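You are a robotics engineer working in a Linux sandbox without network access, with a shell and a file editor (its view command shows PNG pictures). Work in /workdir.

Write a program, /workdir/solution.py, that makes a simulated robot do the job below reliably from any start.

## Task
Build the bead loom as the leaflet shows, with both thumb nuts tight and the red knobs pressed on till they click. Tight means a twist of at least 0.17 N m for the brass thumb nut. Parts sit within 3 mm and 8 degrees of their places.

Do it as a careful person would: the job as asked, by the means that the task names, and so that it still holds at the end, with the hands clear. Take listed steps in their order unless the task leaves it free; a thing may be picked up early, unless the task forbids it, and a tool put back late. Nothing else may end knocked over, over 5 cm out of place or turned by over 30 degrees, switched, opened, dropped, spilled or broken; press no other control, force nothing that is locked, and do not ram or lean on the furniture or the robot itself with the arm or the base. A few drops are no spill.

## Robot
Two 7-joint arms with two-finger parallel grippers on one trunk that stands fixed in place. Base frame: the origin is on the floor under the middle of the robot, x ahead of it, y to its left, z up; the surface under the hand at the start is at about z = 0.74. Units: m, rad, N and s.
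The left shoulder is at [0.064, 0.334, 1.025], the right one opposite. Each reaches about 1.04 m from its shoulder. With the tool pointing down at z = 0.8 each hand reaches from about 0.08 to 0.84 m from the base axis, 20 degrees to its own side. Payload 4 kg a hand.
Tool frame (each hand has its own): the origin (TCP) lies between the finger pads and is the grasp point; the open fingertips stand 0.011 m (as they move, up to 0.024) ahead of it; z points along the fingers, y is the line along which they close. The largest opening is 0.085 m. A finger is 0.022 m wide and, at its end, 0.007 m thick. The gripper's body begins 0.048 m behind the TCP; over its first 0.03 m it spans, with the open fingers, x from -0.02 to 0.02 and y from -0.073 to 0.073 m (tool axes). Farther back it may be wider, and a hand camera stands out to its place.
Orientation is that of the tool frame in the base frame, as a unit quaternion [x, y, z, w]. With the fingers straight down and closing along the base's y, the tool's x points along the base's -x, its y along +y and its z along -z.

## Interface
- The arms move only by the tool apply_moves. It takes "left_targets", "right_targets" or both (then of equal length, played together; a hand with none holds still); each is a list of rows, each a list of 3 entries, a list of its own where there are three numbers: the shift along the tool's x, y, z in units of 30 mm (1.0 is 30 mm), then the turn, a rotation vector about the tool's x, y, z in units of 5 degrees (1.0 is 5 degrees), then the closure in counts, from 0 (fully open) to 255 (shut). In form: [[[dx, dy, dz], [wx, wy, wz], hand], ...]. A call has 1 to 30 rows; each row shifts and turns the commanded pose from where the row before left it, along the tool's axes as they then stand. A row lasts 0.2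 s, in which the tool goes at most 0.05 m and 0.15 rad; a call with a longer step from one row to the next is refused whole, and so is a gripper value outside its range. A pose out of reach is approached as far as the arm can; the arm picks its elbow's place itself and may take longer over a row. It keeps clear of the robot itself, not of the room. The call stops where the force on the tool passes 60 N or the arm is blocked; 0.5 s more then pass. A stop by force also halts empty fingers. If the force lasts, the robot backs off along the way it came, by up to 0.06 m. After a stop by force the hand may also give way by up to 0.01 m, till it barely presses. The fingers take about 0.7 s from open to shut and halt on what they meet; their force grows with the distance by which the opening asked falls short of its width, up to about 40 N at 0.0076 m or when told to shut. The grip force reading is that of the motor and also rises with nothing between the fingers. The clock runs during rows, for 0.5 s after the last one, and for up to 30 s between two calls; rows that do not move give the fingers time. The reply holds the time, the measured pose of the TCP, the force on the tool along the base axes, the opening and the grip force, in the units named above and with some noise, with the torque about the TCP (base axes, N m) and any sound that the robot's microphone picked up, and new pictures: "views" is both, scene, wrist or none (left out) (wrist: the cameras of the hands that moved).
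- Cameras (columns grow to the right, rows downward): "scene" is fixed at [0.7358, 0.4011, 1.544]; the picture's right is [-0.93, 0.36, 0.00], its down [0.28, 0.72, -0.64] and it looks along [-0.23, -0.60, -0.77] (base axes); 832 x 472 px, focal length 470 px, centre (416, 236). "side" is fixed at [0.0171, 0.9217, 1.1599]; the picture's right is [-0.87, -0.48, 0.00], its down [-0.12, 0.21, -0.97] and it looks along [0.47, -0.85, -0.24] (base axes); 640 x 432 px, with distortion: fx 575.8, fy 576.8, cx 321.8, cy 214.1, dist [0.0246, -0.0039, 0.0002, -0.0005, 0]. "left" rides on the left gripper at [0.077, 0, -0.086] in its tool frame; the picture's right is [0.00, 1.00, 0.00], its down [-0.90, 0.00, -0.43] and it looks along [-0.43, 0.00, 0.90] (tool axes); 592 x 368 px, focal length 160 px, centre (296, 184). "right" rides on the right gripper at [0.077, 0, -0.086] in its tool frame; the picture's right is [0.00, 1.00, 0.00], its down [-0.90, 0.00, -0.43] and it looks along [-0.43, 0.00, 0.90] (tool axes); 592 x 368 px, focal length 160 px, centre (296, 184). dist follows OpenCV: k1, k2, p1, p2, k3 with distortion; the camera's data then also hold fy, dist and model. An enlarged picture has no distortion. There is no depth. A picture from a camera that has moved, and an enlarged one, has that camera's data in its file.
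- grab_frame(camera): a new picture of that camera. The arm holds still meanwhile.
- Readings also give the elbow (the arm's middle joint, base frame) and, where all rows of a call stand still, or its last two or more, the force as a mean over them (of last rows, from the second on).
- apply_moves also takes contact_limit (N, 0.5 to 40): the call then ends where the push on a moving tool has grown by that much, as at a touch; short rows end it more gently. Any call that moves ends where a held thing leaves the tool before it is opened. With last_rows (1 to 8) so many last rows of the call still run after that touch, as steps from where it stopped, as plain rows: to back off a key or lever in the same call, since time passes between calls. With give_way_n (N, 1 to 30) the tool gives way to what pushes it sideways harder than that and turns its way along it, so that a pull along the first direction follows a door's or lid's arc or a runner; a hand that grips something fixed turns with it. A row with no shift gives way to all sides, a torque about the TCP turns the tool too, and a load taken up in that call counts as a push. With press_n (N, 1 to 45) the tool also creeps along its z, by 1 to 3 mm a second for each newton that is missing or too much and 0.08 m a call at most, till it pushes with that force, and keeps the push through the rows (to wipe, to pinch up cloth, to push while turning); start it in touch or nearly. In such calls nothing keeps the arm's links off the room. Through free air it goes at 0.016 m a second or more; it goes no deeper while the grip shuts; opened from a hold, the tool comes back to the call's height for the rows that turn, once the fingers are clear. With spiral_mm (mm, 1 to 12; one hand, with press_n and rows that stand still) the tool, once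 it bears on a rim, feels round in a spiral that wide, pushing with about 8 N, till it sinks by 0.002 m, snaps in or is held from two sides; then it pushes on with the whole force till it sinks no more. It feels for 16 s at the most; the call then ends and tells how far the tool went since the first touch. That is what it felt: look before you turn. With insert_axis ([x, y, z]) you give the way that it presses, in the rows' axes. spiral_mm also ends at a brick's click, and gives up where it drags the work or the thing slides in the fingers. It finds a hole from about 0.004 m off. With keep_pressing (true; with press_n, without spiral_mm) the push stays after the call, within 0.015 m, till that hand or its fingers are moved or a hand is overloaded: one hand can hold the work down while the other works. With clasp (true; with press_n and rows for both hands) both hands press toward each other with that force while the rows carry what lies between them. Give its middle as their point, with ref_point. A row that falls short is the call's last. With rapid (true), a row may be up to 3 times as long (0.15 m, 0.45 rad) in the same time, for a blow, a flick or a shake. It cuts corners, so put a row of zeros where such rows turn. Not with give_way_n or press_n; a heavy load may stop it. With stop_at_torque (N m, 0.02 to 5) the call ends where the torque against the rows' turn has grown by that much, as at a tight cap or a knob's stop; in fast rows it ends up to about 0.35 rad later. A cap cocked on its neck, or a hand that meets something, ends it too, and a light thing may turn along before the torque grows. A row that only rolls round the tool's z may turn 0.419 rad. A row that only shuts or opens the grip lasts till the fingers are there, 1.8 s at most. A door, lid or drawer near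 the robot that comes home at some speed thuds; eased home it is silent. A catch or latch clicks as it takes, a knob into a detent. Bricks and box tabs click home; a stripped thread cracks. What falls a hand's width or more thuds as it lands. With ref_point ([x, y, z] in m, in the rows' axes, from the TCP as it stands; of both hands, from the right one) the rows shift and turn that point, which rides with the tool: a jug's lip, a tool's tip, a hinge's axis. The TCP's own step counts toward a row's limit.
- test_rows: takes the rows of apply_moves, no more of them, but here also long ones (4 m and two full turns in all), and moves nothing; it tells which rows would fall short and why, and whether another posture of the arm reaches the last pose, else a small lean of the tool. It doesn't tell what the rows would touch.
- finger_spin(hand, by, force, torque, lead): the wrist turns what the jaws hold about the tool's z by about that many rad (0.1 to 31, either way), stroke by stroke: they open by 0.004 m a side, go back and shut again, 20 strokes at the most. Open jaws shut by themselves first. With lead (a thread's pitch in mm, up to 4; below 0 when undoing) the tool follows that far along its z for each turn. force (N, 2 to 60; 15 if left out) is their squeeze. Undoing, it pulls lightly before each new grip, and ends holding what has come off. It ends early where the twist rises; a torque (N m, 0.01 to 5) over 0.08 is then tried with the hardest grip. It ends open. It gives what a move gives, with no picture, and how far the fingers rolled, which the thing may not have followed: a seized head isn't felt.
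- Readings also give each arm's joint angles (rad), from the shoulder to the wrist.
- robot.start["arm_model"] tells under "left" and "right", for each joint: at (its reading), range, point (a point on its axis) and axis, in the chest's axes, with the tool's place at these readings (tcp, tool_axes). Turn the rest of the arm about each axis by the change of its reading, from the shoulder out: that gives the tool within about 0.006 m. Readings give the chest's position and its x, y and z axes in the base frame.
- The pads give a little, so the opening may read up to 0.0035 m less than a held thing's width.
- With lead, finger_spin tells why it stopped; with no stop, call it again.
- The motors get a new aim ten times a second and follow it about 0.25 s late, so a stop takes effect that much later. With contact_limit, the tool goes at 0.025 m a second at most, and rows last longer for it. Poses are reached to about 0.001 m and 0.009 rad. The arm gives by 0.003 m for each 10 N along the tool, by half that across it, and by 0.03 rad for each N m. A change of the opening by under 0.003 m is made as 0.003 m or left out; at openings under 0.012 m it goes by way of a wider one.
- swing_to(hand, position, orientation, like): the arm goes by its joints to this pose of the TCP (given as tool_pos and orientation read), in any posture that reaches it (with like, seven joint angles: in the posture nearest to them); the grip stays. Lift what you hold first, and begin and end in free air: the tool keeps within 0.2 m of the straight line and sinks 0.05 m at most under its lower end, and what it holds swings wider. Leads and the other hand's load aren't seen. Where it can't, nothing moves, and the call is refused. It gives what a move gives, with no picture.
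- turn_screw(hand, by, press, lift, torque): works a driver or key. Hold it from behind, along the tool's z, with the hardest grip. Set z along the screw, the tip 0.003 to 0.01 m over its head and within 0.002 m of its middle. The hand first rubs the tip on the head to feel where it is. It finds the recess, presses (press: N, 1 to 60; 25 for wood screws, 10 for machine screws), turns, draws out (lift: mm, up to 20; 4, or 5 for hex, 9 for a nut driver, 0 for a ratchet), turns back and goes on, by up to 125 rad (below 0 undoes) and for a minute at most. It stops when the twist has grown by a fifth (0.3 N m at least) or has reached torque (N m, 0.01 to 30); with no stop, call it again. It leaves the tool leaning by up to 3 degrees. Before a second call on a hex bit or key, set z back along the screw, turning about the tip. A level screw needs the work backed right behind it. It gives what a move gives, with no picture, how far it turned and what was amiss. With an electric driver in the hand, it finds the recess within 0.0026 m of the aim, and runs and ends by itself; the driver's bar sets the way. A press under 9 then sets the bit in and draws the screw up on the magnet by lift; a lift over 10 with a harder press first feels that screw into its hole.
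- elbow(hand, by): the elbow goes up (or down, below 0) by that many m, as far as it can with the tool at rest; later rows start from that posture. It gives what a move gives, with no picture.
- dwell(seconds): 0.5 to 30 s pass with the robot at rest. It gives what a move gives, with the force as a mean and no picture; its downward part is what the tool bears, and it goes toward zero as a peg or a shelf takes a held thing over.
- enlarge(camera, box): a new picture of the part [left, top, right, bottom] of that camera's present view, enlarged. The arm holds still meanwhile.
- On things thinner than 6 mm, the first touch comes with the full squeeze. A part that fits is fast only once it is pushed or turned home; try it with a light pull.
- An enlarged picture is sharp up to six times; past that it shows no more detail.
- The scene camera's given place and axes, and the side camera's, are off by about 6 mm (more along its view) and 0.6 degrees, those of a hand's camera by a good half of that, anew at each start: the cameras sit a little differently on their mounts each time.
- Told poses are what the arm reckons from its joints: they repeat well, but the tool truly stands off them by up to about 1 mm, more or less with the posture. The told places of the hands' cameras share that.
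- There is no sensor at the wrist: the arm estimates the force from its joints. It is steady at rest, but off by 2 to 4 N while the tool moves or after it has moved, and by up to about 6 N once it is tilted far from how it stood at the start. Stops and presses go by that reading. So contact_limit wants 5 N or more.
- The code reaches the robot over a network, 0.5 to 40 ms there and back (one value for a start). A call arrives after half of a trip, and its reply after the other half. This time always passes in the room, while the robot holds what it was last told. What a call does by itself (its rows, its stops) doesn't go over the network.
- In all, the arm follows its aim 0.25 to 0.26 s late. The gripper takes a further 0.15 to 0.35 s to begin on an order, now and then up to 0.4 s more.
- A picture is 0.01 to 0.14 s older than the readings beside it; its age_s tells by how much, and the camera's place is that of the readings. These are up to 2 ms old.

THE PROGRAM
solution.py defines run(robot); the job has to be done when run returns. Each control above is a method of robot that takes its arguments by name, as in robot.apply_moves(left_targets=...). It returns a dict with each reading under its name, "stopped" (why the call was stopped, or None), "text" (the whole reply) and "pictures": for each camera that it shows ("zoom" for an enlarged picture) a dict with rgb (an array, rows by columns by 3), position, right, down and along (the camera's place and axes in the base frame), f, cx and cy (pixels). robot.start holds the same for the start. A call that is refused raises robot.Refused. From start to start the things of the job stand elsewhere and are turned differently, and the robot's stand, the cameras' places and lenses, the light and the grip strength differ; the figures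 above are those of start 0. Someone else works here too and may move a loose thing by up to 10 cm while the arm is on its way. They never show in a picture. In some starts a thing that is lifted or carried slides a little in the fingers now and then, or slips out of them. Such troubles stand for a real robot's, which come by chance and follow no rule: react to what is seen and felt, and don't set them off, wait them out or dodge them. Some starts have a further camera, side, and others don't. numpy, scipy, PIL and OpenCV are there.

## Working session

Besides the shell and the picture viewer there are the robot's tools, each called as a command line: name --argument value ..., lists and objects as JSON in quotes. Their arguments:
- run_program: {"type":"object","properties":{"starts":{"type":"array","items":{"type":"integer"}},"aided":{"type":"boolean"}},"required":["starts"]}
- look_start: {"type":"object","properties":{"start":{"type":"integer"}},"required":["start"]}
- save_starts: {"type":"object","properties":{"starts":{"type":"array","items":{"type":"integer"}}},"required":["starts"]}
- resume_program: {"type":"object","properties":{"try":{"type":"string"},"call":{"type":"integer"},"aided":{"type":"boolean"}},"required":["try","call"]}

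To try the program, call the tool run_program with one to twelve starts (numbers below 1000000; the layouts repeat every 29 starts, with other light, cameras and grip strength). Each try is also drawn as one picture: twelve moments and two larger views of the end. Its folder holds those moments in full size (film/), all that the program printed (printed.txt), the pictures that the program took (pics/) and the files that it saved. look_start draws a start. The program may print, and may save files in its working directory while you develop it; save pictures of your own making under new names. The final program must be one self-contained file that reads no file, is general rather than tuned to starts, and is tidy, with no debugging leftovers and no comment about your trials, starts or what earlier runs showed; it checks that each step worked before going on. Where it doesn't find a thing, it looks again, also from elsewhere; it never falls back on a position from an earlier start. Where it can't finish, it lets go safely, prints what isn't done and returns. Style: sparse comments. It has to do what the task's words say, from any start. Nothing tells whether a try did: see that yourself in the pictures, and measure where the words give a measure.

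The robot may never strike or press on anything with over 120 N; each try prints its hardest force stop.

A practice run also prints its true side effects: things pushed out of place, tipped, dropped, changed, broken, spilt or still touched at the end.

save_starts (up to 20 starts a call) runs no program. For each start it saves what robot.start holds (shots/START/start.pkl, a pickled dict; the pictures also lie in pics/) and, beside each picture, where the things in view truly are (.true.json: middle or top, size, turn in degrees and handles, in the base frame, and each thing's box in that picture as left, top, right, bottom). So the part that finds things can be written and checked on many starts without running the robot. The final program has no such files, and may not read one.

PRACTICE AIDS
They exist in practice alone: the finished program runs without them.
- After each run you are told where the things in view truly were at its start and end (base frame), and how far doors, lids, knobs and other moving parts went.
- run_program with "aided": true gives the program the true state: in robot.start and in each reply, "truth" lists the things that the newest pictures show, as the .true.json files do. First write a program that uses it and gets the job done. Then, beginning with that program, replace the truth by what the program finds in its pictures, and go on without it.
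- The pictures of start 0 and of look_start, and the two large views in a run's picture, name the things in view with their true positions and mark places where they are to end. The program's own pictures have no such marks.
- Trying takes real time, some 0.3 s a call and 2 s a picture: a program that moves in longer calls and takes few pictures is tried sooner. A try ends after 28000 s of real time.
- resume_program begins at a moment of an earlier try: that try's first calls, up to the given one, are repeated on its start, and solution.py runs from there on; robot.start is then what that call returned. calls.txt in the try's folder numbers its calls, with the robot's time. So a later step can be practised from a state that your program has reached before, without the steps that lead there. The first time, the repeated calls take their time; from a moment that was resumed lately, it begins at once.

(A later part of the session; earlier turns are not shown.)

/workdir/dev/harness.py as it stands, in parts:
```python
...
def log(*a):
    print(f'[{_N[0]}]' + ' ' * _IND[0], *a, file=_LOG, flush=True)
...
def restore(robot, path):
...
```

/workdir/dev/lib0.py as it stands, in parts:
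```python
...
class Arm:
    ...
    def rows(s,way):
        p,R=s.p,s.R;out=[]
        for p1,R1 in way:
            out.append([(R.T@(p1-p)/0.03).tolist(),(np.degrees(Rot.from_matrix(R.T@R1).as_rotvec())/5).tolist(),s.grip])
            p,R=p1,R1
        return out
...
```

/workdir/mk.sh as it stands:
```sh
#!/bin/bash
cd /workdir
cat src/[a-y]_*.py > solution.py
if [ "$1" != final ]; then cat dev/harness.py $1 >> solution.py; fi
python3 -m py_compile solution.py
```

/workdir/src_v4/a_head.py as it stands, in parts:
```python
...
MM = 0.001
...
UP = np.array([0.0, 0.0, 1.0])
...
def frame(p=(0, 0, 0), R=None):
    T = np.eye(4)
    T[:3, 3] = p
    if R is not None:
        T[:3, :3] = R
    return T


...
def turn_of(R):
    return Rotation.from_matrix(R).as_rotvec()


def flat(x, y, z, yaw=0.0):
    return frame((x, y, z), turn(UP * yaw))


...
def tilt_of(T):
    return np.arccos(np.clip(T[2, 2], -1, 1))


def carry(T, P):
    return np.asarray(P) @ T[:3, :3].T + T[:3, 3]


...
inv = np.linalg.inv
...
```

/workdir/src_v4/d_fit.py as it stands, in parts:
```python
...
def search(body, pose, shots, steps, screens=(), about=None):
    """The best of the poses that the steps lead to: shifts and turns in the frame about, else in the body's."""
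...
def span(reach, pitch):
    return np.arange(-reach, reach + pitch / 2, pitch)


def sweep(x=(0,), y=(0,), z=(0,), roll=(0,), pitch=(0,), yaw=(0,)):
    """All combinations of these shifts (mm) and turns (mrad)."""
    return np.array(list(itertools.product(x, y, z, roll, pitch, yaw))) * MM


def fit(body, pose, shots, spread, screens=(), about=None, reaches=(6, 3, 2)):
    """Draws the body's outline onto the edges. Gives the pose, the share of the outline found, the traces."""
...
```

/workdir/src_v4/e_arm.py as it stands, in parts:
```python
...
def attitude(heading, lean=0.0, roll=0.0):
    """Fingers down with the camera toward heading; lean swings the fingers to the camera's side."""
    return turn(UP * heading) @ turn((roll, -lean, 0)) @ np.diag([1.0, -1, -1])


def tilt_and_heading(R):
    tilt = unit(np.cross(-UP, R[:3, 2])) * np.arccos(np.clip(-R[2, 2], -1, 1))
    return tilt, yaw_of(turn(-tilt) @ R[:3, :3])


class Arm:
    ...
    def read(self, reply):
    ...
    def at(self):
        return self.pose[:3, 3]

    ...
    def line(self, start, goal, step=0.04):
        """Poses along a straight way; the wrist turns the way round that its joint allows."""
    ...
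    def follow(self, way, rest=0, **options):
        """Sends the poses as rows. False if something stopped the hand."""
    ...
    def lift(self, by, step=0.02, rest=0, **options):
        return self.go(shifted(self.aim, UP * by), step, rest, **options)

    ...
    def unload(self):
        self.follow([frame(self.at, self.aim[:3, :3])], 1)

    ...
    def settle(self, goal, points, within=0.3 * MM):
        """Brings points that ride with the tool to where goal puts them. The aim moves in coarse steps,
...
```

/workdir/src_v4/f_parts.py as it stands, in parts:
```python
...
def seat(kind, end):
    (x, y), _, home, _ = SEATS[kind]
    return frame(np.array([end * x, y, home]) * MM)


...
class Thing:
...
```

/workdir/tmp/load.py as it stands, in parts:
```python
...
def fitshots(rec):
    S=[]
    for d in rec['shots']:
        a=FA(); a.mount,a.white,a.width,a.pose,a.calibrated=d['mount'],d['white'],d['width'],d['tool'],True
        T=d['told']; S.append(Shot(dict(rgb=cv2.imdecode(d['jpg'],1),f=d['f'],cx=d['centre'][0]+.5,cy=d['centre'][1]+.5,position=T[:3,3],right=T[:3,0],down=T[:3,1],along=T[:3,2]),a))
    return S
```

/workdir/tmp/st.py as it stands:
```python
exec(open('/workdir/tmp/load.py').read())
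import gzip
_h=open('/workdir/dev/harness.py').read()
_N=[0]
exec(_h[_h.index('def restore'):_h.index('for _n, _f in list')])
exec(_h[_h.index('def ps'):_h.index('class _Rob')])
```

```bash
cd /workdir && cat > tmp/held.py <<'EOF'
import re,glob,sys
for f in sorted(glob.glob('runs/0[23][0-9]_*/log.txt')):
    if f[5:8] not in sys.argv[1:]: continue
    L=open(f).read().split('\n'); cur=None; rows=[]
    for l in L:
        m=re.search(r' pick right (\w+)',l)
        if m: cur=[m.group(1),[],[],l.split()[0],0]; rows.append(cur)
        m=re.search(r'in_hand \[(.*?)\].*ax \[(.*?)\]',l)
        if m and cur: cur[1].append([float(v) for v in (m.group(1)+' '+m.group(2)).split()]); cur[2].append(last)
        m=re.search(r'share (\S+)',l)
        if m: last=float(m.group(1))
        if 'spiral_mm' in l and cur: cur[4]+=1
    for k,h,s,c,sp in rows:
        if len(h)<2: continue
        d=[[round(b-a,1) for a,b in zip(h[0],x)] for x in h[1:]]
        if sp or min(s[1:])<0.66 or max(abs(v) for x in d for v in x[:3])>1.0:
            print(f[5:-8],k,c,'spirals',sp,[(x[0],x[2],x[3]) for x in d],s[1:])
EOF
python3 tmp/held.py 029 030 036
```

```text
029_start28 comb [123] spirals 0 [(-1.0, 0.0, 0.0), (-0.7, 0.0, -0.0)] [0.65, 0.64]
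029_start28 comb [157] spirals 1 [(0.4, 0.1, 2.0), (-0.4, -0.1, 0.0)] [0.62, 0.63]
029_start28 roller [187] spirals 1 [(0.7, 0.0, 0.0), (0.3, 0.0, -1.0)] [0.84, 0.76]
029_start28 roller [216] spirals 1 [(0.7, -0.1, 0.0), (-0.7, -0.1, 0.0)] [0.82, 0.69]
029_start28 nut [310] spirals 0 [(0.8, -1.3, 25.0), (0.3, -1.3, 25.0)] [1.0, 0.96]
029_start28 disc [592] spirals 0 [(0.8, -1.2, 29.0), (1.2, -1.1, 29.0), (0.3, -0.1, -65.0)] [0.95, 0.97, 0.97]
029_start28 knob [688] spirals 0 [(-0.3, -0.2, 0.0), (-1.2, -0.6, -1.0), (1.7, 1.3, -66.0)] [0.67, 0.66, 0.66]
029_start28 knob [761] spirals 0 [(0.6, -1.9, 30.0), (0.7, -1.8, 30.0)] [0.95, 0.93]
030_start10 roller [262] spirals 0 [(0.3, -0.4, 0.0), (1.4, 1.1, 0.0)] [0.86, 0.86]
030_start10 plain [293] spirals 0 [(-0.3, 6.2, 0.0), (0.2, 6.0, 0.0)] [0.87, 0.88]
030_start10 nut [322] spirals 0 [(-0.1, -0.1, 0.0), (0.1, -0.1, 0.0), (-7.8, 2.1, 395.0)] [1.0, 0.98, 0.92]
030_start17 nut [572] spirals 1 [(0.0, -0.3, 0.0), (0.9, -0.6, 1.0)] [1.0, 0.96]
030_start18 comb [116] spirals 1 [(0.0, -0.3, -2.0), (0.1, -0.6, -4.0)] [0.78, 0.86]
030_start18 plain [243] spirals 1 [(-0.1, -0.2, -1.0), (0.3, -0.2, -1.0)] [0.83, 0.85]
030_start18 disc [586] spirals 0 [(0.0, -0.5, 1.0), (0.5, -0.9, 1.0), (-14.3, 0.2, 757.0)] [0.98, 0.95, 0.95]
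030_start19 roller [212] spirals 0 [(-0.3, -0.2, -1.0), (0.0, -0.3, -2.0), (-65.2, -74.0, 999.0)] [0.92, 0.88, 0.88]
030_start19 roller [288] spirals 0 [(-2.2, 2.0, 0.0), (-2.5, 2.5, 0.0)] [0.81, 0.88]
030_start20 plain [300] spirals 1 [(0.1, -0.1, 0.0), (0.7, -0.3, 0.0)] [0.86, 0.87]
030_start20 nut [480] spirals 0 [(0.1, -0.2, 0.0), (0.3, 2.1, 0.0)] [1.0, 0.9]
030_start23 plain [243] spirals 0 [(0.7, 5.0, 0.0), (0.7, 4.9, 0.0)] [0.88, 0.88]
030_start27 comb [129] spirals 0 [(1.2, 0.1, 1.0), (0.9, 0.3, 1.0)] [0.75, 0.73]
030_start27 roller [186] spirals 1 [(1.1, -0.1, 0.0), (0.7, -0.5, -2.0)] [0.84, 0.79]
030_start4 plain [248] spirals 1 [(0.2, 0.2, 0.0), (0.1, 0.2, 0.0)] [0.84, 0.82]
030_start4 knob [661] spirals 0 [(-0.6, -0.2, 0.0), (-0.4, -0.3, 0.0), (-7.8, -0.2, 355.0)] [0.96, 0.96, 0.96]
030_start7 roller [204] spirals 0 [(-0.6, 0.0, 0.0), (-1.1, 2.4, 1.0)] [0.84, 0.91]
030_start7 nut [267] spirals 0 [(-0.2, 0.0, 0.0), (0.2, 0.1, 0.0), (5.7, 2.5, -301.0)] [1.0, 1.0, 0.93]
030_start7 disc [640] spirals 0 [(-1.8, 1.8, 128.0), (-1.4, 2.0, 128.0), (-2.3, 1.8, 128.0)] [0.82, 0.82, 0.81]
030_start9 disc [542] spirals 0 [(-1.0, 1.6, -4.0), (-0.9, 1.7, -4.0), (-1.1, 1.7, -4.0)] [0.83, 0.79, 0.71]
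036_start11 spacer [85] spirals 0 [(-1.2, -0.3, -2.0), (-0.9, -0.4, -2.0)] [0.93, 0.91]
036_start11 comb [146] spirals 1 [(0.1, -0.1, -1.0), (0.2, -0.3, -2.0)] [0.84, 0.74]
036_start11 plain [245] spirals 2 [(-0.2, 3.4, 0.0), (0.2, 3.5, 0.0)] [0.85, 0.89]
036_start11 disc [725] spirals 0 [(-1.2, 1.2, 18.0), (-0.8, 1.5, 18.0), (-1.5, 1.3, 18.0)] [0.78, 0.78, 0.76]
036_start12 spacer [55] spirals 0 [(-0.2, 7.3, 1.0), (-0.8, 7.5, 2.0)] [0.8, 0.83]
036_start13 roller [179] spirals 1 [(0.0, -0.3, -1.0), (-0.1, -0.6, -2.0)] [0.87, 0.93]
036_start13 roller [207] spirals 0 [(0.1, -0.2, -2.0), (0.5, -0.3, -3.0)] [0.92, 0.75]
036_start14 knob [769] spirals 1 [(0.0, -0.2, 0.0), (0.5, -0.6, 0.0)] [0.67, 0.73]
036_start15 roller [220] spirals 1 [(0.3, -0.2, -1.0), (0.6, -0.3, -2.0)] [0.97, 0.93]
036_start15 knob [675] spirals 0 [(0.0, -0.2, 0.0), (-0.1, -0.3, 0.0), (-1.4, 1.6, 94.0)] [0.94, 0.87, 0.87]
036_start16 roller [169] spirals 1 [(-0.2, -0.2, -1.0), (-2.0, -0.3, -1.0)] [0.91, 0.61]
036_start25 spacer [91] spirals 0 [(-1.3, -0.2, 0.0), (0.0, -2.3, -12.0)] [0.61, 0.98]
036_start25 plain [250] spirals 1 [(0.0, -0.6, -1.0), (0.4, -1.0, -1.0)] [0.79, 0.81]
036_start3 comb [152] spirals 0 [(-0.9, -0.2, -1.0), (-0.6, -0.3, -1.0)] [0.64, 0.8]
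036_start6 comb [148] spirals 0 [(0.5, -0.2, -1.0), (1.8, -0.1, -1.0)] [0.87, 0.87]
```

```bash
cd /workdir && cat > tmp/held2.py <<'EOF'
exec(open('/workdir/tmp/st.py').read())
import re
cases=[]
for d in sorted(glob.glob('runs/029_*')+glob.glob('runs/030_*')+glob.glob('runs/036_*')):
    try: F={f['call']:f for f in pickle.load(open(d+'/fits.pkl','rb'))[::-1] if f['by']=='measure_held'}
    except Exception: continue
    L=open(d+'/log.txt').read().split('\n'); prev=None; seq=[]
    for l in L:
        m=re.search(r' pick right (\w+)',l)
        if m: prev=None; seq=[]
        if 'spiral_mm' in l:
            for c in seq: c['spiral']=1
        m=re.search(r'^\[(\d+)\] +in_hand \[(.*?)\].*ax \[(.*?)\]',l)
        if m:
            c=int(m.group(1)); v=np.array([float(v) for v in (m.group(2)+' '+m.group(3)).split()])
            if prev is None: first=v
            elif c in F:
                f=F[c]; T=f['shots'][0]['tool']; h=inv(T)@f['start']
                if not seq: h0=frame(first[:3]*MM,h[:3,:3])
                seq.append(dict(run=d[5:],rec=f,h0=h0,i=len(seq),spiral=0)); cases.append(seq[-1])
            prev=v
pickle.dump(cases,open('tmp/held.pkl','wb')); print(len(cases))
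EOF
python3 tmp/held2.py
cat > tmp/held3.py <<'EOF'
exec(open('/workdir/tmp/st.py').read())
cases=pickle.load(open('tmp/held.pkl','rb')); out=[]
for c in cases:
    if c['i']>1: continue
    thing=Thing(c['rec']['kind'],frame()); shots=fitshots(c['rec']); T=shots[0].tool
    pose, most = T@c['h0'], min((thing.height - thing.grip) / MM - 2, 12)
    pads = frame(carry(T, UP * 0.014), attitude(tilt_and_heading(T)[1]))
    res=[]
    for steps,spread in ((sweep(span(1.2, 0.3), span(1.5, 0.3)),(1, 1, 0.15, 3, 1, 10)),(sweep(span(2,.4), span(1.2, 0.4),np.arange(1,most,.5)),(1, 1, 1, 3, 1, 10)),(None,(2,1,2,3,30,10))):
        p=search(thing.body,pose,shots,steps,about=pads) if steps is not None else max(res,key=lambda r:r[0])[2]
        p,s,_=fit(thing.body,p,shots,spread,about=pads)
        res.append((s,np.concatenate([pads[:3,:3].T@(p-pose)[:3,3],[turn_of(pads[:3,:3].T@p[:3,:3]@pose[:3,:3].T@pads[:3,:3])[1]]])*1000,p))
    out.append((c['run'],c['rec']['call'],thing.kind,c['i'],c['spiral'],[r[:2] for r in res],np.degrees(np.pi-tilt_of(T))))
pickle.dump(out,open('tmp/held3.pkl','wb'))
EOF
time python3 tmp/held3.py
cat > tmp/held4.py <<'EOF'
import pickle,numpy as np,sys
out=pickle.load(open('tmp/held3.pkl','rb'))
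for r,c,k,i,sp,res,lean in out:
    if k in sys.argv[1:] and (res[1][0]>res[0][0]+.05 or res[2][0]>res[0][0]+.08 or sp):
        print(r[1:].replace('start',''),c,k,i,'SP' if sp else '  ',f'l{lean:.0f}',' | '.join(f'{s:.2f} x{d[0]:5.1f} z{d[2]:5.1f} p{d[3]:4.0f}' for s,d in res))
for k in sys.argv[1:]:
    A=np.array([[np.append(d,s) for s,d in res] for r,c,kk,i,sp,res,l in out if kk==k]); med=np.median(A,0)
    print(k,len(A),'\n',med.round(2),'\n',(1.48*np.median(abs(A-med),0)).round(2))
EOF
python3 tmp/held4.py roller comb
```

```text
530
29_28 141 comb 1    l0 0.67 x -0.3 z -0.2 p   1 | 0.76 x  0.4 z -1.4 p   0 | 0.81 x  1.1 z -1.7 p   5
29_28 169 comb 0 SP l7 0.65 x  0.4 z  0.2 p  -1 | 0.75 x -0.4 z  2.1 p   0 | 0.73 x -0.5 z  2.7 p   4
29_28 175 comb 1 SP l7 0.66 x -0.0 z -0.2 p   2 | 0.73 x -0.3 z  1.9 p  -0 | 0.73 x -0.3 z  2.1 p   1
29_28 199 roller 0 SP l0 0.85 x  0.4 z -0.4 p   2 | 0.97 x  1.2 z -1.7 p   1 | 0.97 x  1.5 z -1.6 p   7
29_28 205 roller 1 SP l0 0.76 x  0.0 z -0.3 p   1 | 0.93 x  1.2 z -1.8 p   1 | 0.93 x  1.6 z -1.5 p  10
29_28 229 roller 0 SP l1 0.82 x  0.7 z -0.0 p   0 | 0.95 x  1.3 z -2.1 p   1 | 0.96 x  1.5 z -2.1 p   4
29_28 235 roller 1 SP l0 0.73 x -0.5 z -0.3 p   1 | 0.83 x  0.8 z -1.8 p   0 | 0.85 x  1.2 z -1.8 p   5
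30_10 280 roller 1    l41 0.82 x  1.3 z  1.1 p   0 | 0.90 x  0.8 z  1.5 p  -0 | 0.89 x  0.5 z  1.5 p  -7
30_17 238 roller 0    l0 0.90 x -0.7 z -0.3 p   1 | 0.97 x -0.1 z -1.4 p   0 | 0.97 x  0.1 z -1.6 p   0
30_18 128 comb 0 SP l0 0.78 x  0.0 z -0.3 p   2 | 0.76 x  0.4 z -0.5 p   1 | 0.85 x  0.5 z -0.5 p   7
30_18 134 comb 1 SP l0 0.75 x -0.2 z -0.4 p   2 | 0.86 x  0.5 z -1.4 p   1 | 0.87 x  0.4 z -0.9 p   6
30_20 139 comb 1    l0 0.73 x -0.2 z -0.3 p   2 | 0.83 x  0.4 z -1.1 p   1 | 0.84 x  0.4 z -0.4 p   8
30_20 170 comb 0    l0 0.75 x  0.3 z -0.3 p   2 | 0.89 x  0.9 z -1.1 p   1 | 0.88 x  0.9 z -0.6 p   6
30_20 211 roller 1    l0 0.84 x -0.1 z -0.2 p   1 | 0.93 x  0.6 z -1.4 p   1 | 0.93 x  0.8 z -1.1 p   8
30_21 175 comb 1    l1 0.78 x  0.2 z -0.3 p   2 | 0.83 x  0.7 z -1.1 p   1 | 0.82 x  0.7 z -0.8 p   4
30_23 140 comb 1    l0 0.61 x -0.0 z -0.2 p   1 | 0.60 x  0.2 z -0.8 p   0 | 0.72 x  1.1 z -1.1 p   6
30_23 222 roller 0    l0 0.84 x  0.6 z -0.3 p   1 | 0.94 x  1.2 z -1.4 p   1 | 0.94 x  1.4 z -1.2 p   8
30_27 147 comb 1    l0 0.68 x -0.2 z -0.2 p   1 | 0.78 x  0.4 z  1.3 p   1 | 0.78 x -0.2 z  3.0 p  11
30_27 170 comb 0    l7 0.76 x  0.2 z -0.3 p   2 | 0.83 x  1.0 z -1.5 p   1 | 0.86 x  1.4 z -1.2 p   7
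30_27 198 roller 0 SP l0 0.84 x  1.1 z -0.1 p   0 | 0.96 x  1.7 z -1.9 p   1 | 0.95 x  1.9 z -1.8 p   7
30_27 204 roller 1 SP l0 0.76 x  0.7 z -0.3 p   2 | 0.92 x  1.5 z -1.8 p   1 | 0.91 x  1.8 z -1.3 p  12
30_27 227 roller 0    l0 0.82 x  0.4 z -0.3 p   2 | 0.94 x  1.4 z -1.5 p   1 | 0.96 x  1.6 z -0.8 p  13
30_27 233 roller 1    l0 0.76 x  0.0 z -0.2 p   1 | 0.90 x  1.3 z -1.7 p   1 | 0.93 x  1.6 z -0.9 p  18
30_4 166 comb 0    l0 0.73 x -0.1 z -0.2 p   2 | 0.81 x  0.4 z -1.0 p   1 | 0.79 x  0.2 z -0.1 p   9
30_4 172 comb 1    l0 0.72 x -0.2 z -0.3 p   2 | 0.84 x  0.5 z -1.3 p   1 | 0.84 x  0.4 z -0.2 p  12
30_7 165 comb 1    l0 0.73 x  0.6 z  0.1 p  -0 | 0.78 x  0.4 z  0.5 p   1 | 0.81 x  0.3 z  1.1 p   6
30_7 217 roller 0    l0 0.86 x -0.6 z -0.0 p   0 | 0.91 x -1.2 z  2.3 p  -1 | 0.93 x -1.3 z  1.6 p -11
30_7 223 roller 1    l0 0.82 x -0.3 z  0.0 p  -0 | 0.91 x -0.9 z  2.1 p  -1 | 0.93 x -1.0 z  1.4 p -11
30_9 171 comb 0    l0 0.74 x  0.5 z -0.3 p   2 | 0.67 x -0.3 z  2.6 p   0 | 0.86 x  1.1 z -1.1 p   3
30_9 177 comb 1    l0 0.69 x  0.7 z -0.3 p   2 | 0.79 x  1.3 z -1.3 p   1 | 0.80 x  1.3 z -0.9 p   5
36_11 158 comb 0 SP l0 0.83 x  0.1 z -0.1 p   1 | 0.71 x -2.1 z  5.7 p  -0 | 0.84 x  0.2 z  0.1 p   5
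36_11 164 comb 1 SP l0 0.73 x  0.1 z -0.2 p   2 | 0.73 x  0.3 z -0.6 p   1 | 0.77 x  0.2 z  0.0 p   7
36_11 227 roller 0    l0 0.79 x -0.5 z -0.3 p   1 | 0.86 x  0.1 z -1.2 p   0 | 0.88 x  0.3 z -1.2 p   3
36_11 233 roller 1    l1 0.75 x  0.0 z -0.2 p   1 | 0.84 x  0.7 z -1.4 p   1 | 0.87 x  0.9 z -1.3 p   4
36_13 137 comb 1    l0 0.80 x  0.4 z -0.3 p   2 | 0.86 x  0.8 z -0.8 p   1 | 0.84 x  0.5 z  0.3 p  11
36_13 191 roller 0 SP l0 0.86 x -0.0 z -0.3 p   1 | 0.96 x  0.7 z -1.8 p   0 | 0.93 x  0.9 z -2.5 p  -5
36_13 197 roller 1 SP l1 0.90 x -0.4 z -0.3 p   1 | 0.95 x  0.3 z -1.2 p   0 | 0.95 x  0.4 z -1.2 p   3
36_15 147 comb 0    l0 0.74 x  0.5 z -0.3 p   2 | 0.72 x -1.0 z  5.0 p   0 | 0.84 x  1.3 z -0.6 p   8
36_15 153 comb 1    l0 0.69 x  0.5 z -0.3 p   2 | 0.78 x  1.3 z -1.3 p   1 | 0.80 x  1.3 z -0.6 p  10
36_15 174 comb 0    l0 0.73 x  0.1 z -0.3 p   2 | 0.81 x  0.9 z -1.3 p   1 | 0.88 x  0.8 z -0.2 p  12
36_15 234 roller 0 SP l0 0.97 x  0.3 z -0.2 p   1 | 0.98 x  0.7 z -0.9 p   1 | 0.98 x  0.9 z -0.4 p   9
36_15 240 roller 1 SP l1 0.94 x  0.4 z -0.1 p   1 | 0.93 x  0.7 z -0.5 p   1 | 0.94 x  0.8 z  0.1 p  10
36_16 181 roller 0 SP l1 0.91 x -0.2 z -0.2 p   1 | 0.92 x  0.1 z -0.6 p   0 | 0.93 x  0.2 z -0.4 p   5
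36_16 187 roller 1 SP l1 0.63 x -2.1 z -0.1 p  -0 | 0.67 x -1.7 z -1.2 p  -0 | 0.72 x -1.2 z -3.2 p -19
36_24 134 comb 1    l0 0.73 x  0.1 z -0.3 p   2 | 0.82 x  0.6 z -1.0 p   1 | 0.85 x  0.7 z -0.9 p   4
36_24 182 roller 0    l0 0.89 x  0.2 z -0.2 p   1 | 0.95 x  0.6 z -1.0 p   1 | 0.95 x  0.8 z -0.7 p   8
36_25 139 comb 1    l0 0.76 x  0.3 z -0.3 p   2 | 0.83 x  0.8 z -1.0 p   1 | 0.82 x  0.7 z -0.1 p  10
36_25 167 comb 1    l0 0.72 x  0.1 z -0.4 p   2 | 0.72 x -1.2 z  3.8 p  -0 | 0.86 x  0.8 z -1.1 p   6
36_25 194 roller 0    l0 0.85 x  0.2 z -0.3 p   1 | 0.91 x  0.8 z -1.3 p   1 | 0.91 x  1.1 z -1.1 p   7
36_3 164 comb 0    l0 0.60 x -0.9 z -0.2 p   1 | 0.65 x -0.4 z -0.8 p   0 | 0.67 x -0.2 z -1.0 p   0
36_3 203 roller 1    l0 0.86 x -0.5 z -0.2 p   1 | 0.95 x  0.1 z -1.1 p   0 | 0.95 x  0.2 z -1.2 p   1
36_6 134 comb 0    l0 0.79 x  0.0 z -0.3 p   1 | 0.86 x  0.8 z -1.2 p   1 | 0.86 x  0.9 z -1.0 p   4
36_6 140 comb 1    l0 0.70 x  0.2 z -0.4 p   2 | 0.63 x -2.0 z  5.7 p   0 | 0.85 x  0.8 z -0.9 p   6
roller 90 
 [[ 0.02  0.03 -0.18  0.9   0.88]
 [ 0.38  0.03 -0.74  0.5   0.92]
 [ 0.55  0.04 -0.46  6.72  0.92]] 
 [[0.36 0.42 0.1  0.33 0.07]
 [0.46 0.43 0.5  0.23 0.06]
 [0.44 0.46 0.7  4.83 0.05]]
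comb 88 
 [[ 0.25 -0.01 -0.19  1.31  0.78]
 [ 0.36 -0.01 -0.41  0.63  0.81]
 [ 0.46 -0.01 -0.17  5.49  0.83]] 
 [[0.31 0.28 0.1  0.55 0.07]
 [0.46 0.28 0.66 0.21 0.07]
 [0.42 0.28 0.62 2.42 0.05]]
real	0m43.746s
user	0m43.438s
sys	0m0.362s
```

```bash
cd /workdir && cat > tmp/held5.py <<'EOF'
exec(open('/workdir/tmp/st.py').read())
cases=pickle.load(open('tmp/held.pkl','rb'))
def get(r,c): return next(x for x in cases if x['run']==r and x['rec']['call']==c)
def canon(s):
    f=1500; K=np.array([[s.f/f,0,s.centre[0]-200*s.f/f],[0,s.f/f,s.centre[1]+60*s.f/f]])
    K[1,2]=s.centre[1]-80*s.f/f
    return cv2.warpAffine(s.rgb,K,(400,1200),flags=cv2.WARP_INVERSE_MAP|cv2.INTER_CUBIC)
ims=[]
for r,a,b in (('036_start16',181,187),('036_start6',160,166)):
    cs=[x for x in cases if x['run']==r and a-1<=x['rec']['call']<=b+1]
    A,B=[canon(fitshots(c['rec'])[0]) for c in cs]
    ims+=[A,B]
im=np.hstack(ims)
for y in range(0,1200,50): im[y,::4]=(0,255,255)
cv2.imwrite('tmp/o.jpg',im[...,::-1])
EOF
python3 tmp/held5.py
```

```text
(no output)
```

View /workdir/tmp/o.jpg

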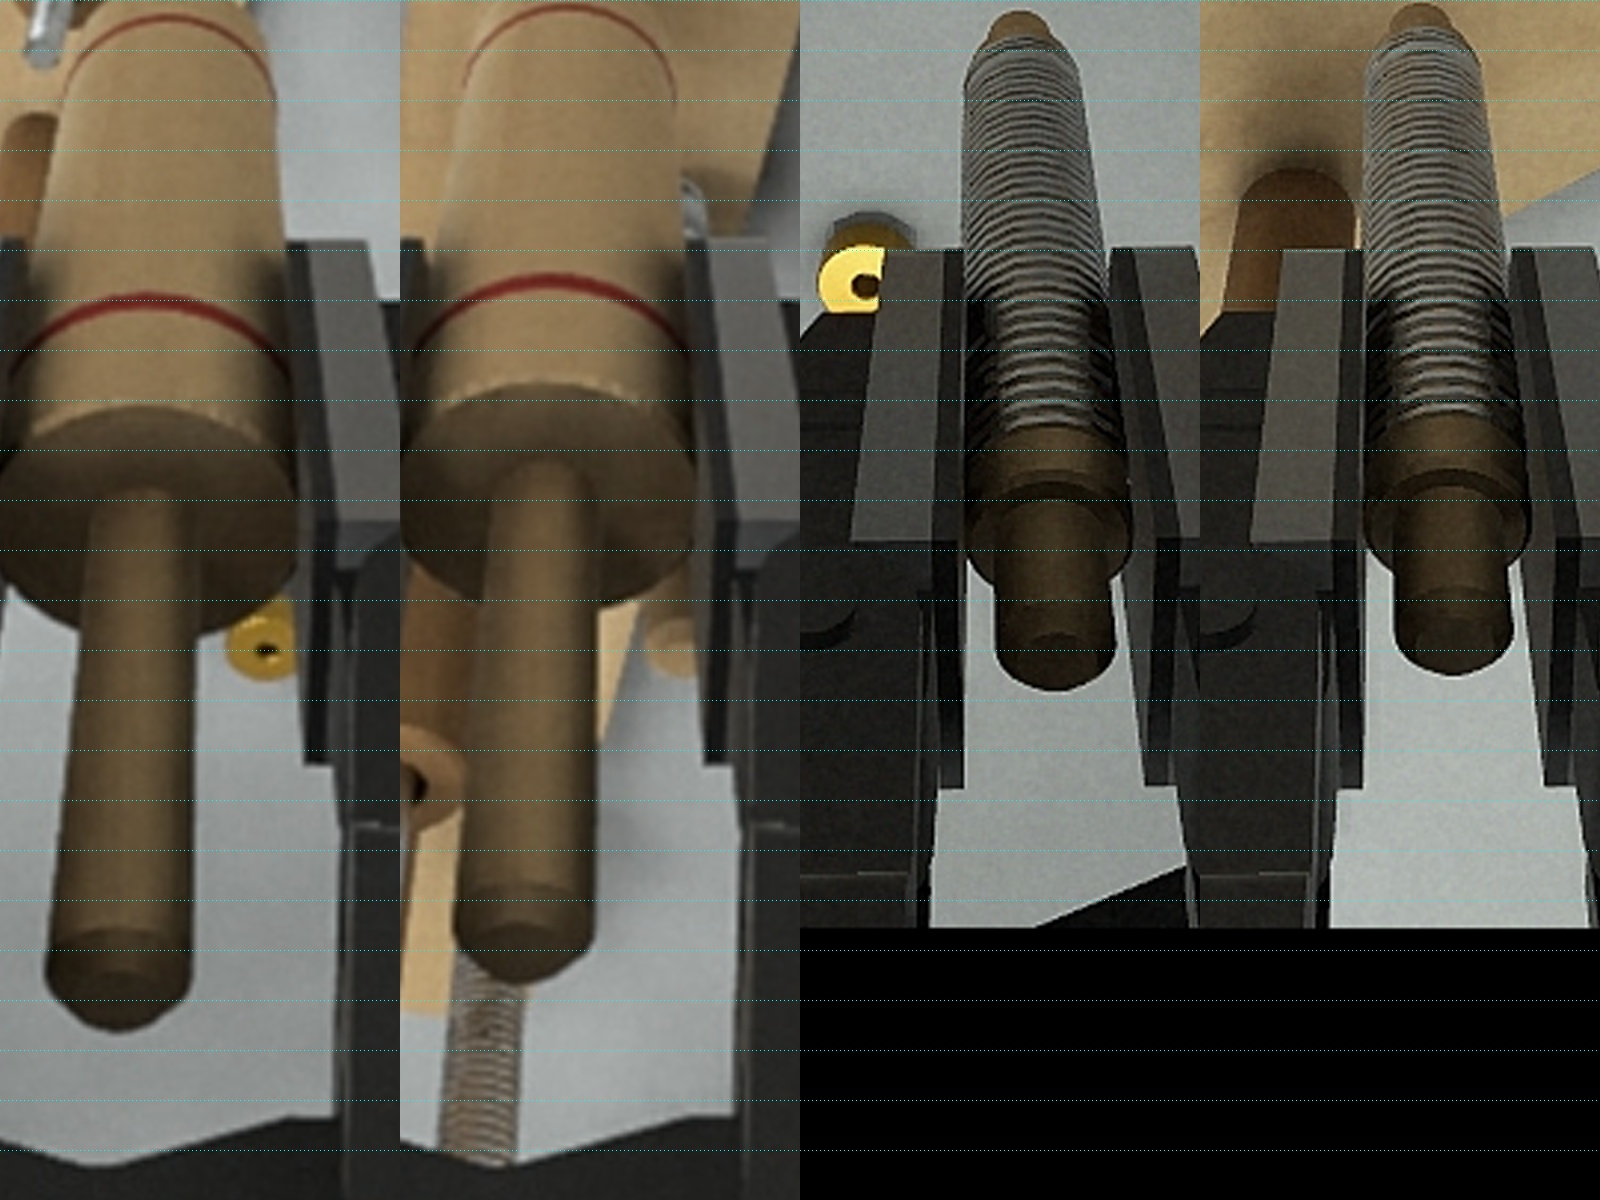

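```bash
cd /workdir
cat > dev/t.py <<'EOF'
def main(robot):
    b = restore(robot, '/workdir/runs/036_start16/state_0179_fetch.pkl')
    arm = b.right; arm.read(robot.start); arm.aim = arm.pose
    def tr():
        r = robot.enlarge(camera='scene', box=[330, 130, 700, 340])
        return [(round(t['centre'][2]*1000), t.get('yaw')) for t in robot.truth if 'comb' in t['name']]
    hole = np.array([0.4962, -0.0285, 0.848]); R = arm.pose[:3, :3]
    for i in range(16):
        off = 2.2 * MM * np.array([np.cos(2.4 * i), np.sin(2.4 * i), 0])
        arm.settle(frame(hole + off, R), np.array([[0, 0, 0.0]]), 0.6 * MM)
        f0 = arm.force; p0 = arm.at
        arm.lift(-0.011, 1.2 * MM, rest=1)
        s = f'{i} push z {arm.at[2]*1000:.1f} dF {arm.force - f0} {tr()}'
        if arm.at[2] > 0.840:
            arm.unload()
            arm.follow([], 3, press_n=10, spiral_mm=3, insert_axis=(-arm.aim[2, :3]).tolist())
            s += f' spiral {(arm.at - p0)*1000} {tr()}'
        print((p0 - hole)[:2] * 1000, s)
        if arm.at[2] < 0.840: hole[:2] = arm.at[:2]
        arm.unload(); arm.lift(0.848 - arm.at[2], 0.003)
EOF
./mk.sh dev/t.py
```

```text
(no output)
```

resume_program --try "036_start16" --call 190 --aided true

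```text
start 16: the program ran to its end; ended at 510 s after 125 calls; force stops 0; side effects: loom roller1 is still touched; picture: runs/038_start16/film.png
truly, at the start (base frame, m): bolted loom side middle [0.467, -0.136, 0.801], turned -107.0 degrees; plain loom side middle [0.611, -0.191, 0.746], turned 105.0 degrees; oak spacer tube middle [0.661, 0.054, 0.8], turned -98.0 degrees; spring comb middle [0.604, 0.062, 0.8], turned -98.0 degrees; warp roller middle [0.546, 0.07, 0.812], turned -98.0 degrees; black ratchet disc middle [0.757, 0.123, 0.744], turned 54.0 degrees; oak spacer tube middle [0.685, -0.424, 0.8], turned -106.0 degrees; spring comb middle [0.629, -0.408, 0.8], turned -106.0 degrees; warp roller middle [0.573, -0.392, 0.812], turned -106.0 degrees; black ratchet disc middle [0.726, -0.501, 0.744], turned 3.0 degrees; brass thumb nut middle [0.714, 0.179, 0.745], turned 58.0 degrees; red roller knob middle [0.359, -0.048, 0.75], turned 137.0 degrees; brass thumb nut middle [0.484, -0.339, 0.745], turned -160.0 degrees; red roller knob middle [0.729, -0.265, 0.75], turned -91.0 degrees; crystal barrel middle [0.554, -0.624, 0.754], turned -77.0 degrees; silver ribbed spacer middle [0.554, -0.58, 0.748], turned -73.0 degrees
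truly, at the end (base frame, m): bolted loom side middle [0.46, -0.154, 0.801], turned -101.0 degrees; plain loom side middle [0.611, -0.191, 0.746], turned 105.0 degrees; oak spacer tube middle [0.44, -0.188, 0.792], turned -61.0 degrees; spring comb middle [0.529, -0.227, 0.747], turned -90.0 degrees; warp roller middle [0.546, 0.07, 0.812], turned -98.0 degrees; black ratchet disc middle [0.757, 0.123, 0.744], turned 54.0 degrees; oak spacer tube middle [0.456, -0.113, 0.792], turned -97.0 degrees; spring comb middle [0.463, -0.162, 0.759], turned 170.0 degrees; warp roller middle [0.479, -0.037, 0.821], turned -18.0 degrees; black ratchet disc middle [0.726, -0.501, 0.744], turned 3.0 degrees; brass thumb nut middle [0.714, 0.179, 0.745], turned 58.0 degrees; red roller knob middle [0.359, -0.048, 0.75], turned 137.0 degrees; brass thumb nut middle [0.484, -0.339, 0.745], turned -160.0 degrees; red roller knob middle [0.729, -0.265, 0.75], turned -91.0 degrees; oak parts rack middle [0.604, 0.062, 0.758], turned -98.0 degrees; white pot lid middle [0.397, 0.285, 0.745], turned -90.0 degrees
[ 2.1 -0.5] 0 push z 842.2 dF [-1.3 -2.1 10.6] [(792, -158.0), (792, -83.0)] spiral [ -0.3   0.2 -15.3] [(792, -158.0), (792, -83.0)]
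[-1.2  1.8] 1 push z 843.1 dF [-2.5 -1.8 11.4] [(792, -158.0), (792, -83.0)] spiral [  0.5   0.6 -15.4] [(792, -158.0), (792, -83.0)]
[-0.3 -2.2] 2 push z 836.4 dF [-1.   0.2  0.9] [(792, -158.0), (792, -83.0)]
[1.2 1.5] 3 push z 843.1 dF [-1.3 -1.1 11.2] [(792, -158.0), (792, -83.0)] spiral [ -3.5   0.2 -15.9] [(795, -143.0), (759, 171.0)]
[-1.6 -0.5] 4 push z 842.9 dF [-1.2 -1.7 11.5] [(795, -143.0), (759, 171.0)] spiral [ -0.3   1.  -16.4] [(753, -84.0), (759, 171.0)]
[ 1.9 -1.4] 5 push z 843.1 dF [-0.5 -1.1 11.6] [(753, -84.0), (759, 171.0)] spiral [ -4.    1.7 -16.2] [(753, -84.0), (759, 172.0)]
[-0.3  2.5] 6 push z 842.9 dF [-2.8 -1.1 10.7] [(753, -84.0), (759, 172.0)] spiral [ -0.4  -2.7 -15.9] [(753, -84.0), (759, 172.0)]
[-1.1 -2.1] 7 push z 842.8 dF [-3.  -1.3 12.2] [(753, -84.0), (759, 172.0)] spiral [  0.8   2.2 -16.4] [(753, -84.0), (759, 172.0)]
[2.  0.4] 8 push z 842.5 dF [-0.8 -1.3 10.7] [(753, -84.0), (759, 172.0)] spiral [ -4.6  -1.1 -16. ] [(753, -83.0), (759, 172.0)]
[-2.  1.] 9 push z 842.4 dF [-3.  -0.4 11.1] [(753, -83.0), (759, 172.0)] spiral [  1.6  -1.3 -16.7] [(753, -83.0), (759, 172.0)]
[ 0.7 -1.9] 10 push z 841.5 dF [-1.3 -0.2  8.5] [(753, -83.0), (759, 172.0)] spiral [ -2.4  -0.4 -16.8] [(751, -87.0), (759, 170.0)]
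[0.5 2.2] 11 push z 842.3 dF [-1.4 -1.  10.2] [(751, -87.0), (759, 171.0)] spiral [ -4.6  -2.8 -16.9] [(751, -86.0), (759, 170.0)]
[-1.8 -0.8] 12 push z 836.9 dF [0.1 0.3 1.8] [(751, -86.0), (759, 171.0)]
[ 2.  -0.5] 13 push z 842.0 dF [-1.5 -1.7 10.7] [(751, -86.0), (759, 171.0)] spiral [ -2.9  -2.3 -16.3] [(747, -90.0), (759, 170.0)]
[-0.8  1.7] 14 push z 841.8 dF [-2.2 -1.2 11.1] [(747, -90.0), (759, 170.0)] spiral [-0.7  3.7 -6.9] [(747, -90.0), (759, 170.0)]
[-1. -2.] 15 push z 840.0 dF [-1.5 -1.9  6. ] [(747, -90.0), (759, 170.0)]
real 293 s; []
```

```bash
cd /workdir
cat > tmp/reg.py <<'EOF'
exec(open('/workdir/tmp/st.py').read())
import re
num=lambda s:np.array([float(v) for v in s.replace(',',' ').split()])
rows=[]
for d in sorted(glob.glob('runs/029_*')+glob.glob('runs/030_*')+glob.glob('runs/036_*')):
    cur=None; pend=None
    for l in open(d+'/log.txt'):
        m=re.search(r'put_on (\w+) (-?\d)',l)
        if m: cur=dict(kind=m.group(1),end=int(m.group(2)),h=[],sp=0,run=d)
        if cur is None: continue
        m=re.search(r'in_hand \[(.*?)\]',l)
        if m: cur['h'].append(num(m.group(1)))
        m=re.search(r'fit bolted.*? n \d+ \[(.*?)\] yaw (\S+)',l)
        if m:
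            T=flat(*num(m.group(1))*MM,np.radians(float(m.group(2))))
            if pend: pend['after']=T; rows.append(pend); pend=None
            cur['before']=T
        m=re.search(r'settle \[(.*?)\] yaw (\S+)',l)
        if m: cur['yaw']=np.radians(float(m.group(2)))
        m=re.search(r'miss \[\[(.*?)\]',l)
        if m: cur['miss']=num(m.group(1))
        m=re.search(r'slide_home \[(.*?)\]',l)
        if m: cur['target']=num(m.group(1))
        if 'spiral_mm' in l: cur['sp']=1
        if 'let_go' in l and cur['kind'] in('comb','roller') and 'target' in cur: pend=cur
for kind in('comb','roller'):
  A=[]
  for r in rows:
    if r['kind']!=kind or abs(r['h'][0][0])>8: continue
    R=attitude(r['yaw']); sh=(r['after']@seat(kind,r['end']))[:3,3]*1000-r['target']
    v=[*(sh@R)[:2],*(-r['miss']@R)[:2],*(r['h'][-1]-r['h'][0])[:2]]
    if r['sp']: print('SP',r['run'],kind,np.round(v,1))
    elif abs(v[0])<2: A.append(v)
  A=np.array(A); print(kind,len(A),A.mean(0),A.std(0))
  for k in(0,1):
    X=np.c_[np.ones(len(A)),A[:,2+k],A[:,4+k]]; b=np.linalg.lstsq(X,A[:,k],rcond=None)[0]; s=(A[:,k]-X@b).std(); print(' xy'[k+1],b,s*np.sqrt(np.diag(inv(X.T@X))),s)
EOF
python3 tmp/reg.py
```

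```text
SP runs/030_start18 comb [ 0.7 -0.8  0.2 -0.1  0.1  0.1]
SP runs/036_start11 comb [ 0.6  0.1  0.2 -0.5  0.2 -0.2]
comb 35 [ 0.327  0.051 -0.043  0.086  0.403  0.003] [0.509 0.535 0.233 0.238 0.444 0.246]
x [ 0.266 -0.338  0.115] [0.118 0.369 0.194] 0.5017848546651837
y [0.031 0.233 0.029] [0.096 0.383 0.372] 0.5314360227709494
SP runs/029_start28 roller [ 0.8  0.1 -0.   0.1  0.3 -0.1]
SP runs/029_start28 roller [ 4.  -3.   0.3 -0.  -0.7 -0.7]
SP runs/030_start27 roller [1.7 1.6 0.2 0.2 0.7 0. ]
SP runs/036_start13 roller [ 1.1  1.6  0.2 -0.1 -0.1 -0.4]
SP runs/036_start15 roller [-1.7 -3.9  0.3  0.2  0.6  1. ]
SP runs/036_start16 roller [ 1.2 -1.9  0.2  0.3 -2.  -0.1]
roller 32 [ 0.188 -0.23  -0.036  0.095  0.141  0.056] [0.413 0.738 0.321 0.271 0.376 0.429]
x [ 0.2    0.148 -0.048] [0.079 0.236 0.201] 0.4108066497616504
y [-0.239  0.473 -0.64 ] [0.127 0.441 0.278] 0.674499702285564
```

```bash
cd /workdir && cat > tmp/held3.py <<'EOF'
exec(open('/workdir/tmp/st.py').read())
cases=pickle.load(open('tmp/held.pkl','rb')); out=[]
for c in cases:
    if c['i']>1: continue
    thing=Thing(c['rec']['kind'],frame()); shots=fitshots(c['rec']); T=shots[0].tool
    if c['i']==0: h=c['h0']; line=[]
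    pose, most = T@h, min((thing.height - thing.grip) / MM - 2, 30)
    pads = frame(carry(T, UP * 0.014), attitude(tilt_and_heading(T)[1]))
    steps = [sweep(np.arange(-0.6,1.3,0.3), span(1.5, 0.3)), sweep(y=span(1.5, 0.3), z=np.arange(1.2, most, 0.3))]
    p=search(thing.body,pose,shots,np.concatenate(steps),about=pads)
    slid=pose[2,3]-p[2,3]>MM
    p,s,_=fit(thing.body,p,shots,(0.03,1,1,3,.3,10) if slid else (1, 1, 0.2, 3, 1, 10),about=pads)
    h=inv(T)@p; d=pads[:3,:3].T@(p-T@c['h0'])[:3,3]*1000
    line.append((slid,s,d,c['rec']['share']))
    if c['i']==1 and (c['spiral'] or any(l[0] or abs(l[2][0])>1 or l[1]<.6 for l in line)):
        print(c['run'][1:].replace('start',''),c['rec']['call'],thing.kind,'SP' if c['spiral'] else '',' | '.join(f'{"S" if sl else " "} {s:.2f} (was {o:.2f}) x{d[0]:5.1f} z{d[2]:5.1f}' for sl,s,d,o in line))
EOF
python3 tmp/held3.py
```

```text
29_28 175 comb SP S 0.72 (was 0.62) x -0.0 z  1.3 |   0.69 (was 0.63) x -0.1 z  1.4
29_28 205 roller SP   0.91 (was 0.84) x  0.5 z -0.7 |   0.89 (was 0.76) x  0.8 z -1.1
29_28 235 roller SP   0.82 (was 0.82) x  0.6 z -0.4 |   0.77 (was 0.69) x  0.2 z -0.9
29_28 612 disc    0.78 (was 0.46) x  0.7 z -1.1 |   0.93 (was 0.97) x  1.4 z -1.4
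30_10 280 roller    0.86 (was 0.86) x  0.6 z -0.1 | S 0.89 (was 0.86) x  0.6 z  1.5
30_10 311 plain  S 0.88 (was 0.87) x -0.0 z  5.6 |   0.90 (was 0.88) x  0.3 z  5.6
30_17 592 nut SP   0.98 (was 1.00) x  0.2 z -0.3 |   0.96 (was 0.96) x  1.1 z -0.4
30_18 134 comb SP   0.79 (was 0.78) x  0.1 z -0.5 |   0.85 (was 0.86) x  0.2 z -0.8
30_18 263 plain SP   0.87 (was 0.83) x  0.0 z -0.3 |   0.88 (was 0.85) x  0.4 z -0.3
30_19 111 spacer  S 0.97 (was 0.99) x  0.0 z  0.9 |   0.97 (was 0.97) x -0.3 z  0.9
30_19 313 roller    0.81 (was 0.81) x -3.0 z  0.6 |   0.88 (was 0.88) x -3.7 z  0.3
30_20 320 plain SP   0.86 (was 0.86) x  0.2 z -0.1 |   0.87 (was 0.87) x  0.7 z -0.4
30_20 500 nut    1.00 (was 1.00) x  0.2 z -0.3 | S 0.84 (was 0.90) x  0.2 z  2.2
30_23 140 comb  S 0.74 (was 0.71) x  0.0 z  1.3 |   0.62 (was 0.69) x -0.8 z  0.9
30_23 263 plain  S 0.87 (was 0.88) x  0.0 z  5.1 |   0.87 (was 0.88) x  0.1 z  4.9
30_27 75 spacer    1.00 (was 0.98) x  0.8 z -0.6 |   0.99 (was 0.99) x  1.1 z -0.8
30_27 147 comb  S 0.71 (was 0.75) x  0.0 z  2.0 |   0.79 (was 0.73) x  0.1 z  1.9
30_27 204 roller SP   0.84 (was 0.84) x  1.1 z -0.4 |   0.88 (was 0.79) x  1.0 z -0.9
30_27 633 disc    0.79 (was 0.79) x -0.2 z  0.2 | S 0.79 (was 0.79) x -0.2 z  0.6
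30_4 267 plain SP   0.83 (was 0.84) x  0.2 z  0.2 |   0.82 (was 0.82) x  0.0 z  0.3
30_7 165 comb  S 0.84 (was 0.87) x  0.0 z  0.7 |   0.78 (was 0.75) x  0.3 z  0.6
30_7 223 roller  S 0.80 (was 0.84) x -0.0 z  1.1 |   0.89 (was 0.91) x -0.6 z  1.4
30_7 660 disc    0.57 (was 0.53) x -0.3 z  0.6 | S 0.85 (was 0.82) x -0.2 z  2.1
30_9 177 comb  S 0.72 (was 0.73) x -0.0 z  2.0 |   0.64 (was 0.79) x  0.1 z  2.1
30_9 561 disc  S 0.66 (was 0.59) x -0.0 z  1.0 | S 0.78 (was 0.79) x -0.1 z  1.4
30_9 693 knob    0.87 (was 0.87) x -0.0 z -0.2 | S 0.77 (was 0.94) x -0.0 z  0.6
36_11 104 spacer    0.93 (was 0.93) x -1.1 z -0.5 |   0.90 (was 0.91) x -0.8 z -0.6
36_11 164 comb SP   0.84 (was 0.84) x  0.1 z -0.2 |   0.77 (was 0.74) x  0.3 z -0.4
36_11 264 plain SP S 0.87 (was 0.85) x  0.0 z  3.2 |   0.88 (was 0.89) x  0.2 z  3.4
36_11 744 disc    0.68 (was 0.55) x -0.3 z  0.6 | S 0.76 (was 0.78) x -0.3 z  2.2
36_12 76 spacer  S 0.80 (was 0.80) x -0.0 z  7.2 |   0.83 (was 0.83) x -0.8 z  7.6
36_13 197 roller SP   0.86 (was 0.87) x  0.1 z -0.6 |   0.93 (was 0.93) x  0.1 z -0.9
36_13 1106 knob  S 0.91 (was 0.89) x  0.0 z  0.8 |   0.84 (was 0.89) x -0.0 z  0.5
36_14 508 nut    0.96 (was 0.96) x -0.7 z  0.1 | S 0.89 (was 0.94) x -0.7 z  0.8
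36_14 789 knob SP   0.76 (was 0.67) x  0.2 z -0.6 |   0.94 (was 0.73) x  0.8 z -1.0
36_15 153 comb    0.73 (was 0.75) x  0.7 z -0.5 |   0.76 (was 0.73) x  1.1 z -0.9
36_15 180 comb    0.76 (was 0.73) x  0.3 z -0.5 |   0.85 (was 0.80) x  1.2 z -0.8
36_15 240 roller SP   0.98 (was 0.97) x  0.4 z -0.4 |   0.93 (was 0.93) x  0.7 z -0.4
36_16 187 roller SP   0.91 (was 0.91) x -0.2 z -0.3 | S 0.75 (was 0.61) x -0.2 z  2.5
36_25 110 spacer    0.61 (was 0.61) x -1.3 z -0.1 |   0.62 (was 0.59) x -2.4 z -0.7
36_25 268 plain SP   0.82 (was 0.79) x  0.1 z -0.8 |   0.85 (was 0.81) x  0.5 z -1.2
36_6 166 comb    0.88 (was 0.87) x  0.6 z -0.3 |   0.88 (was 0.87) x  1.9 z -0.2
```

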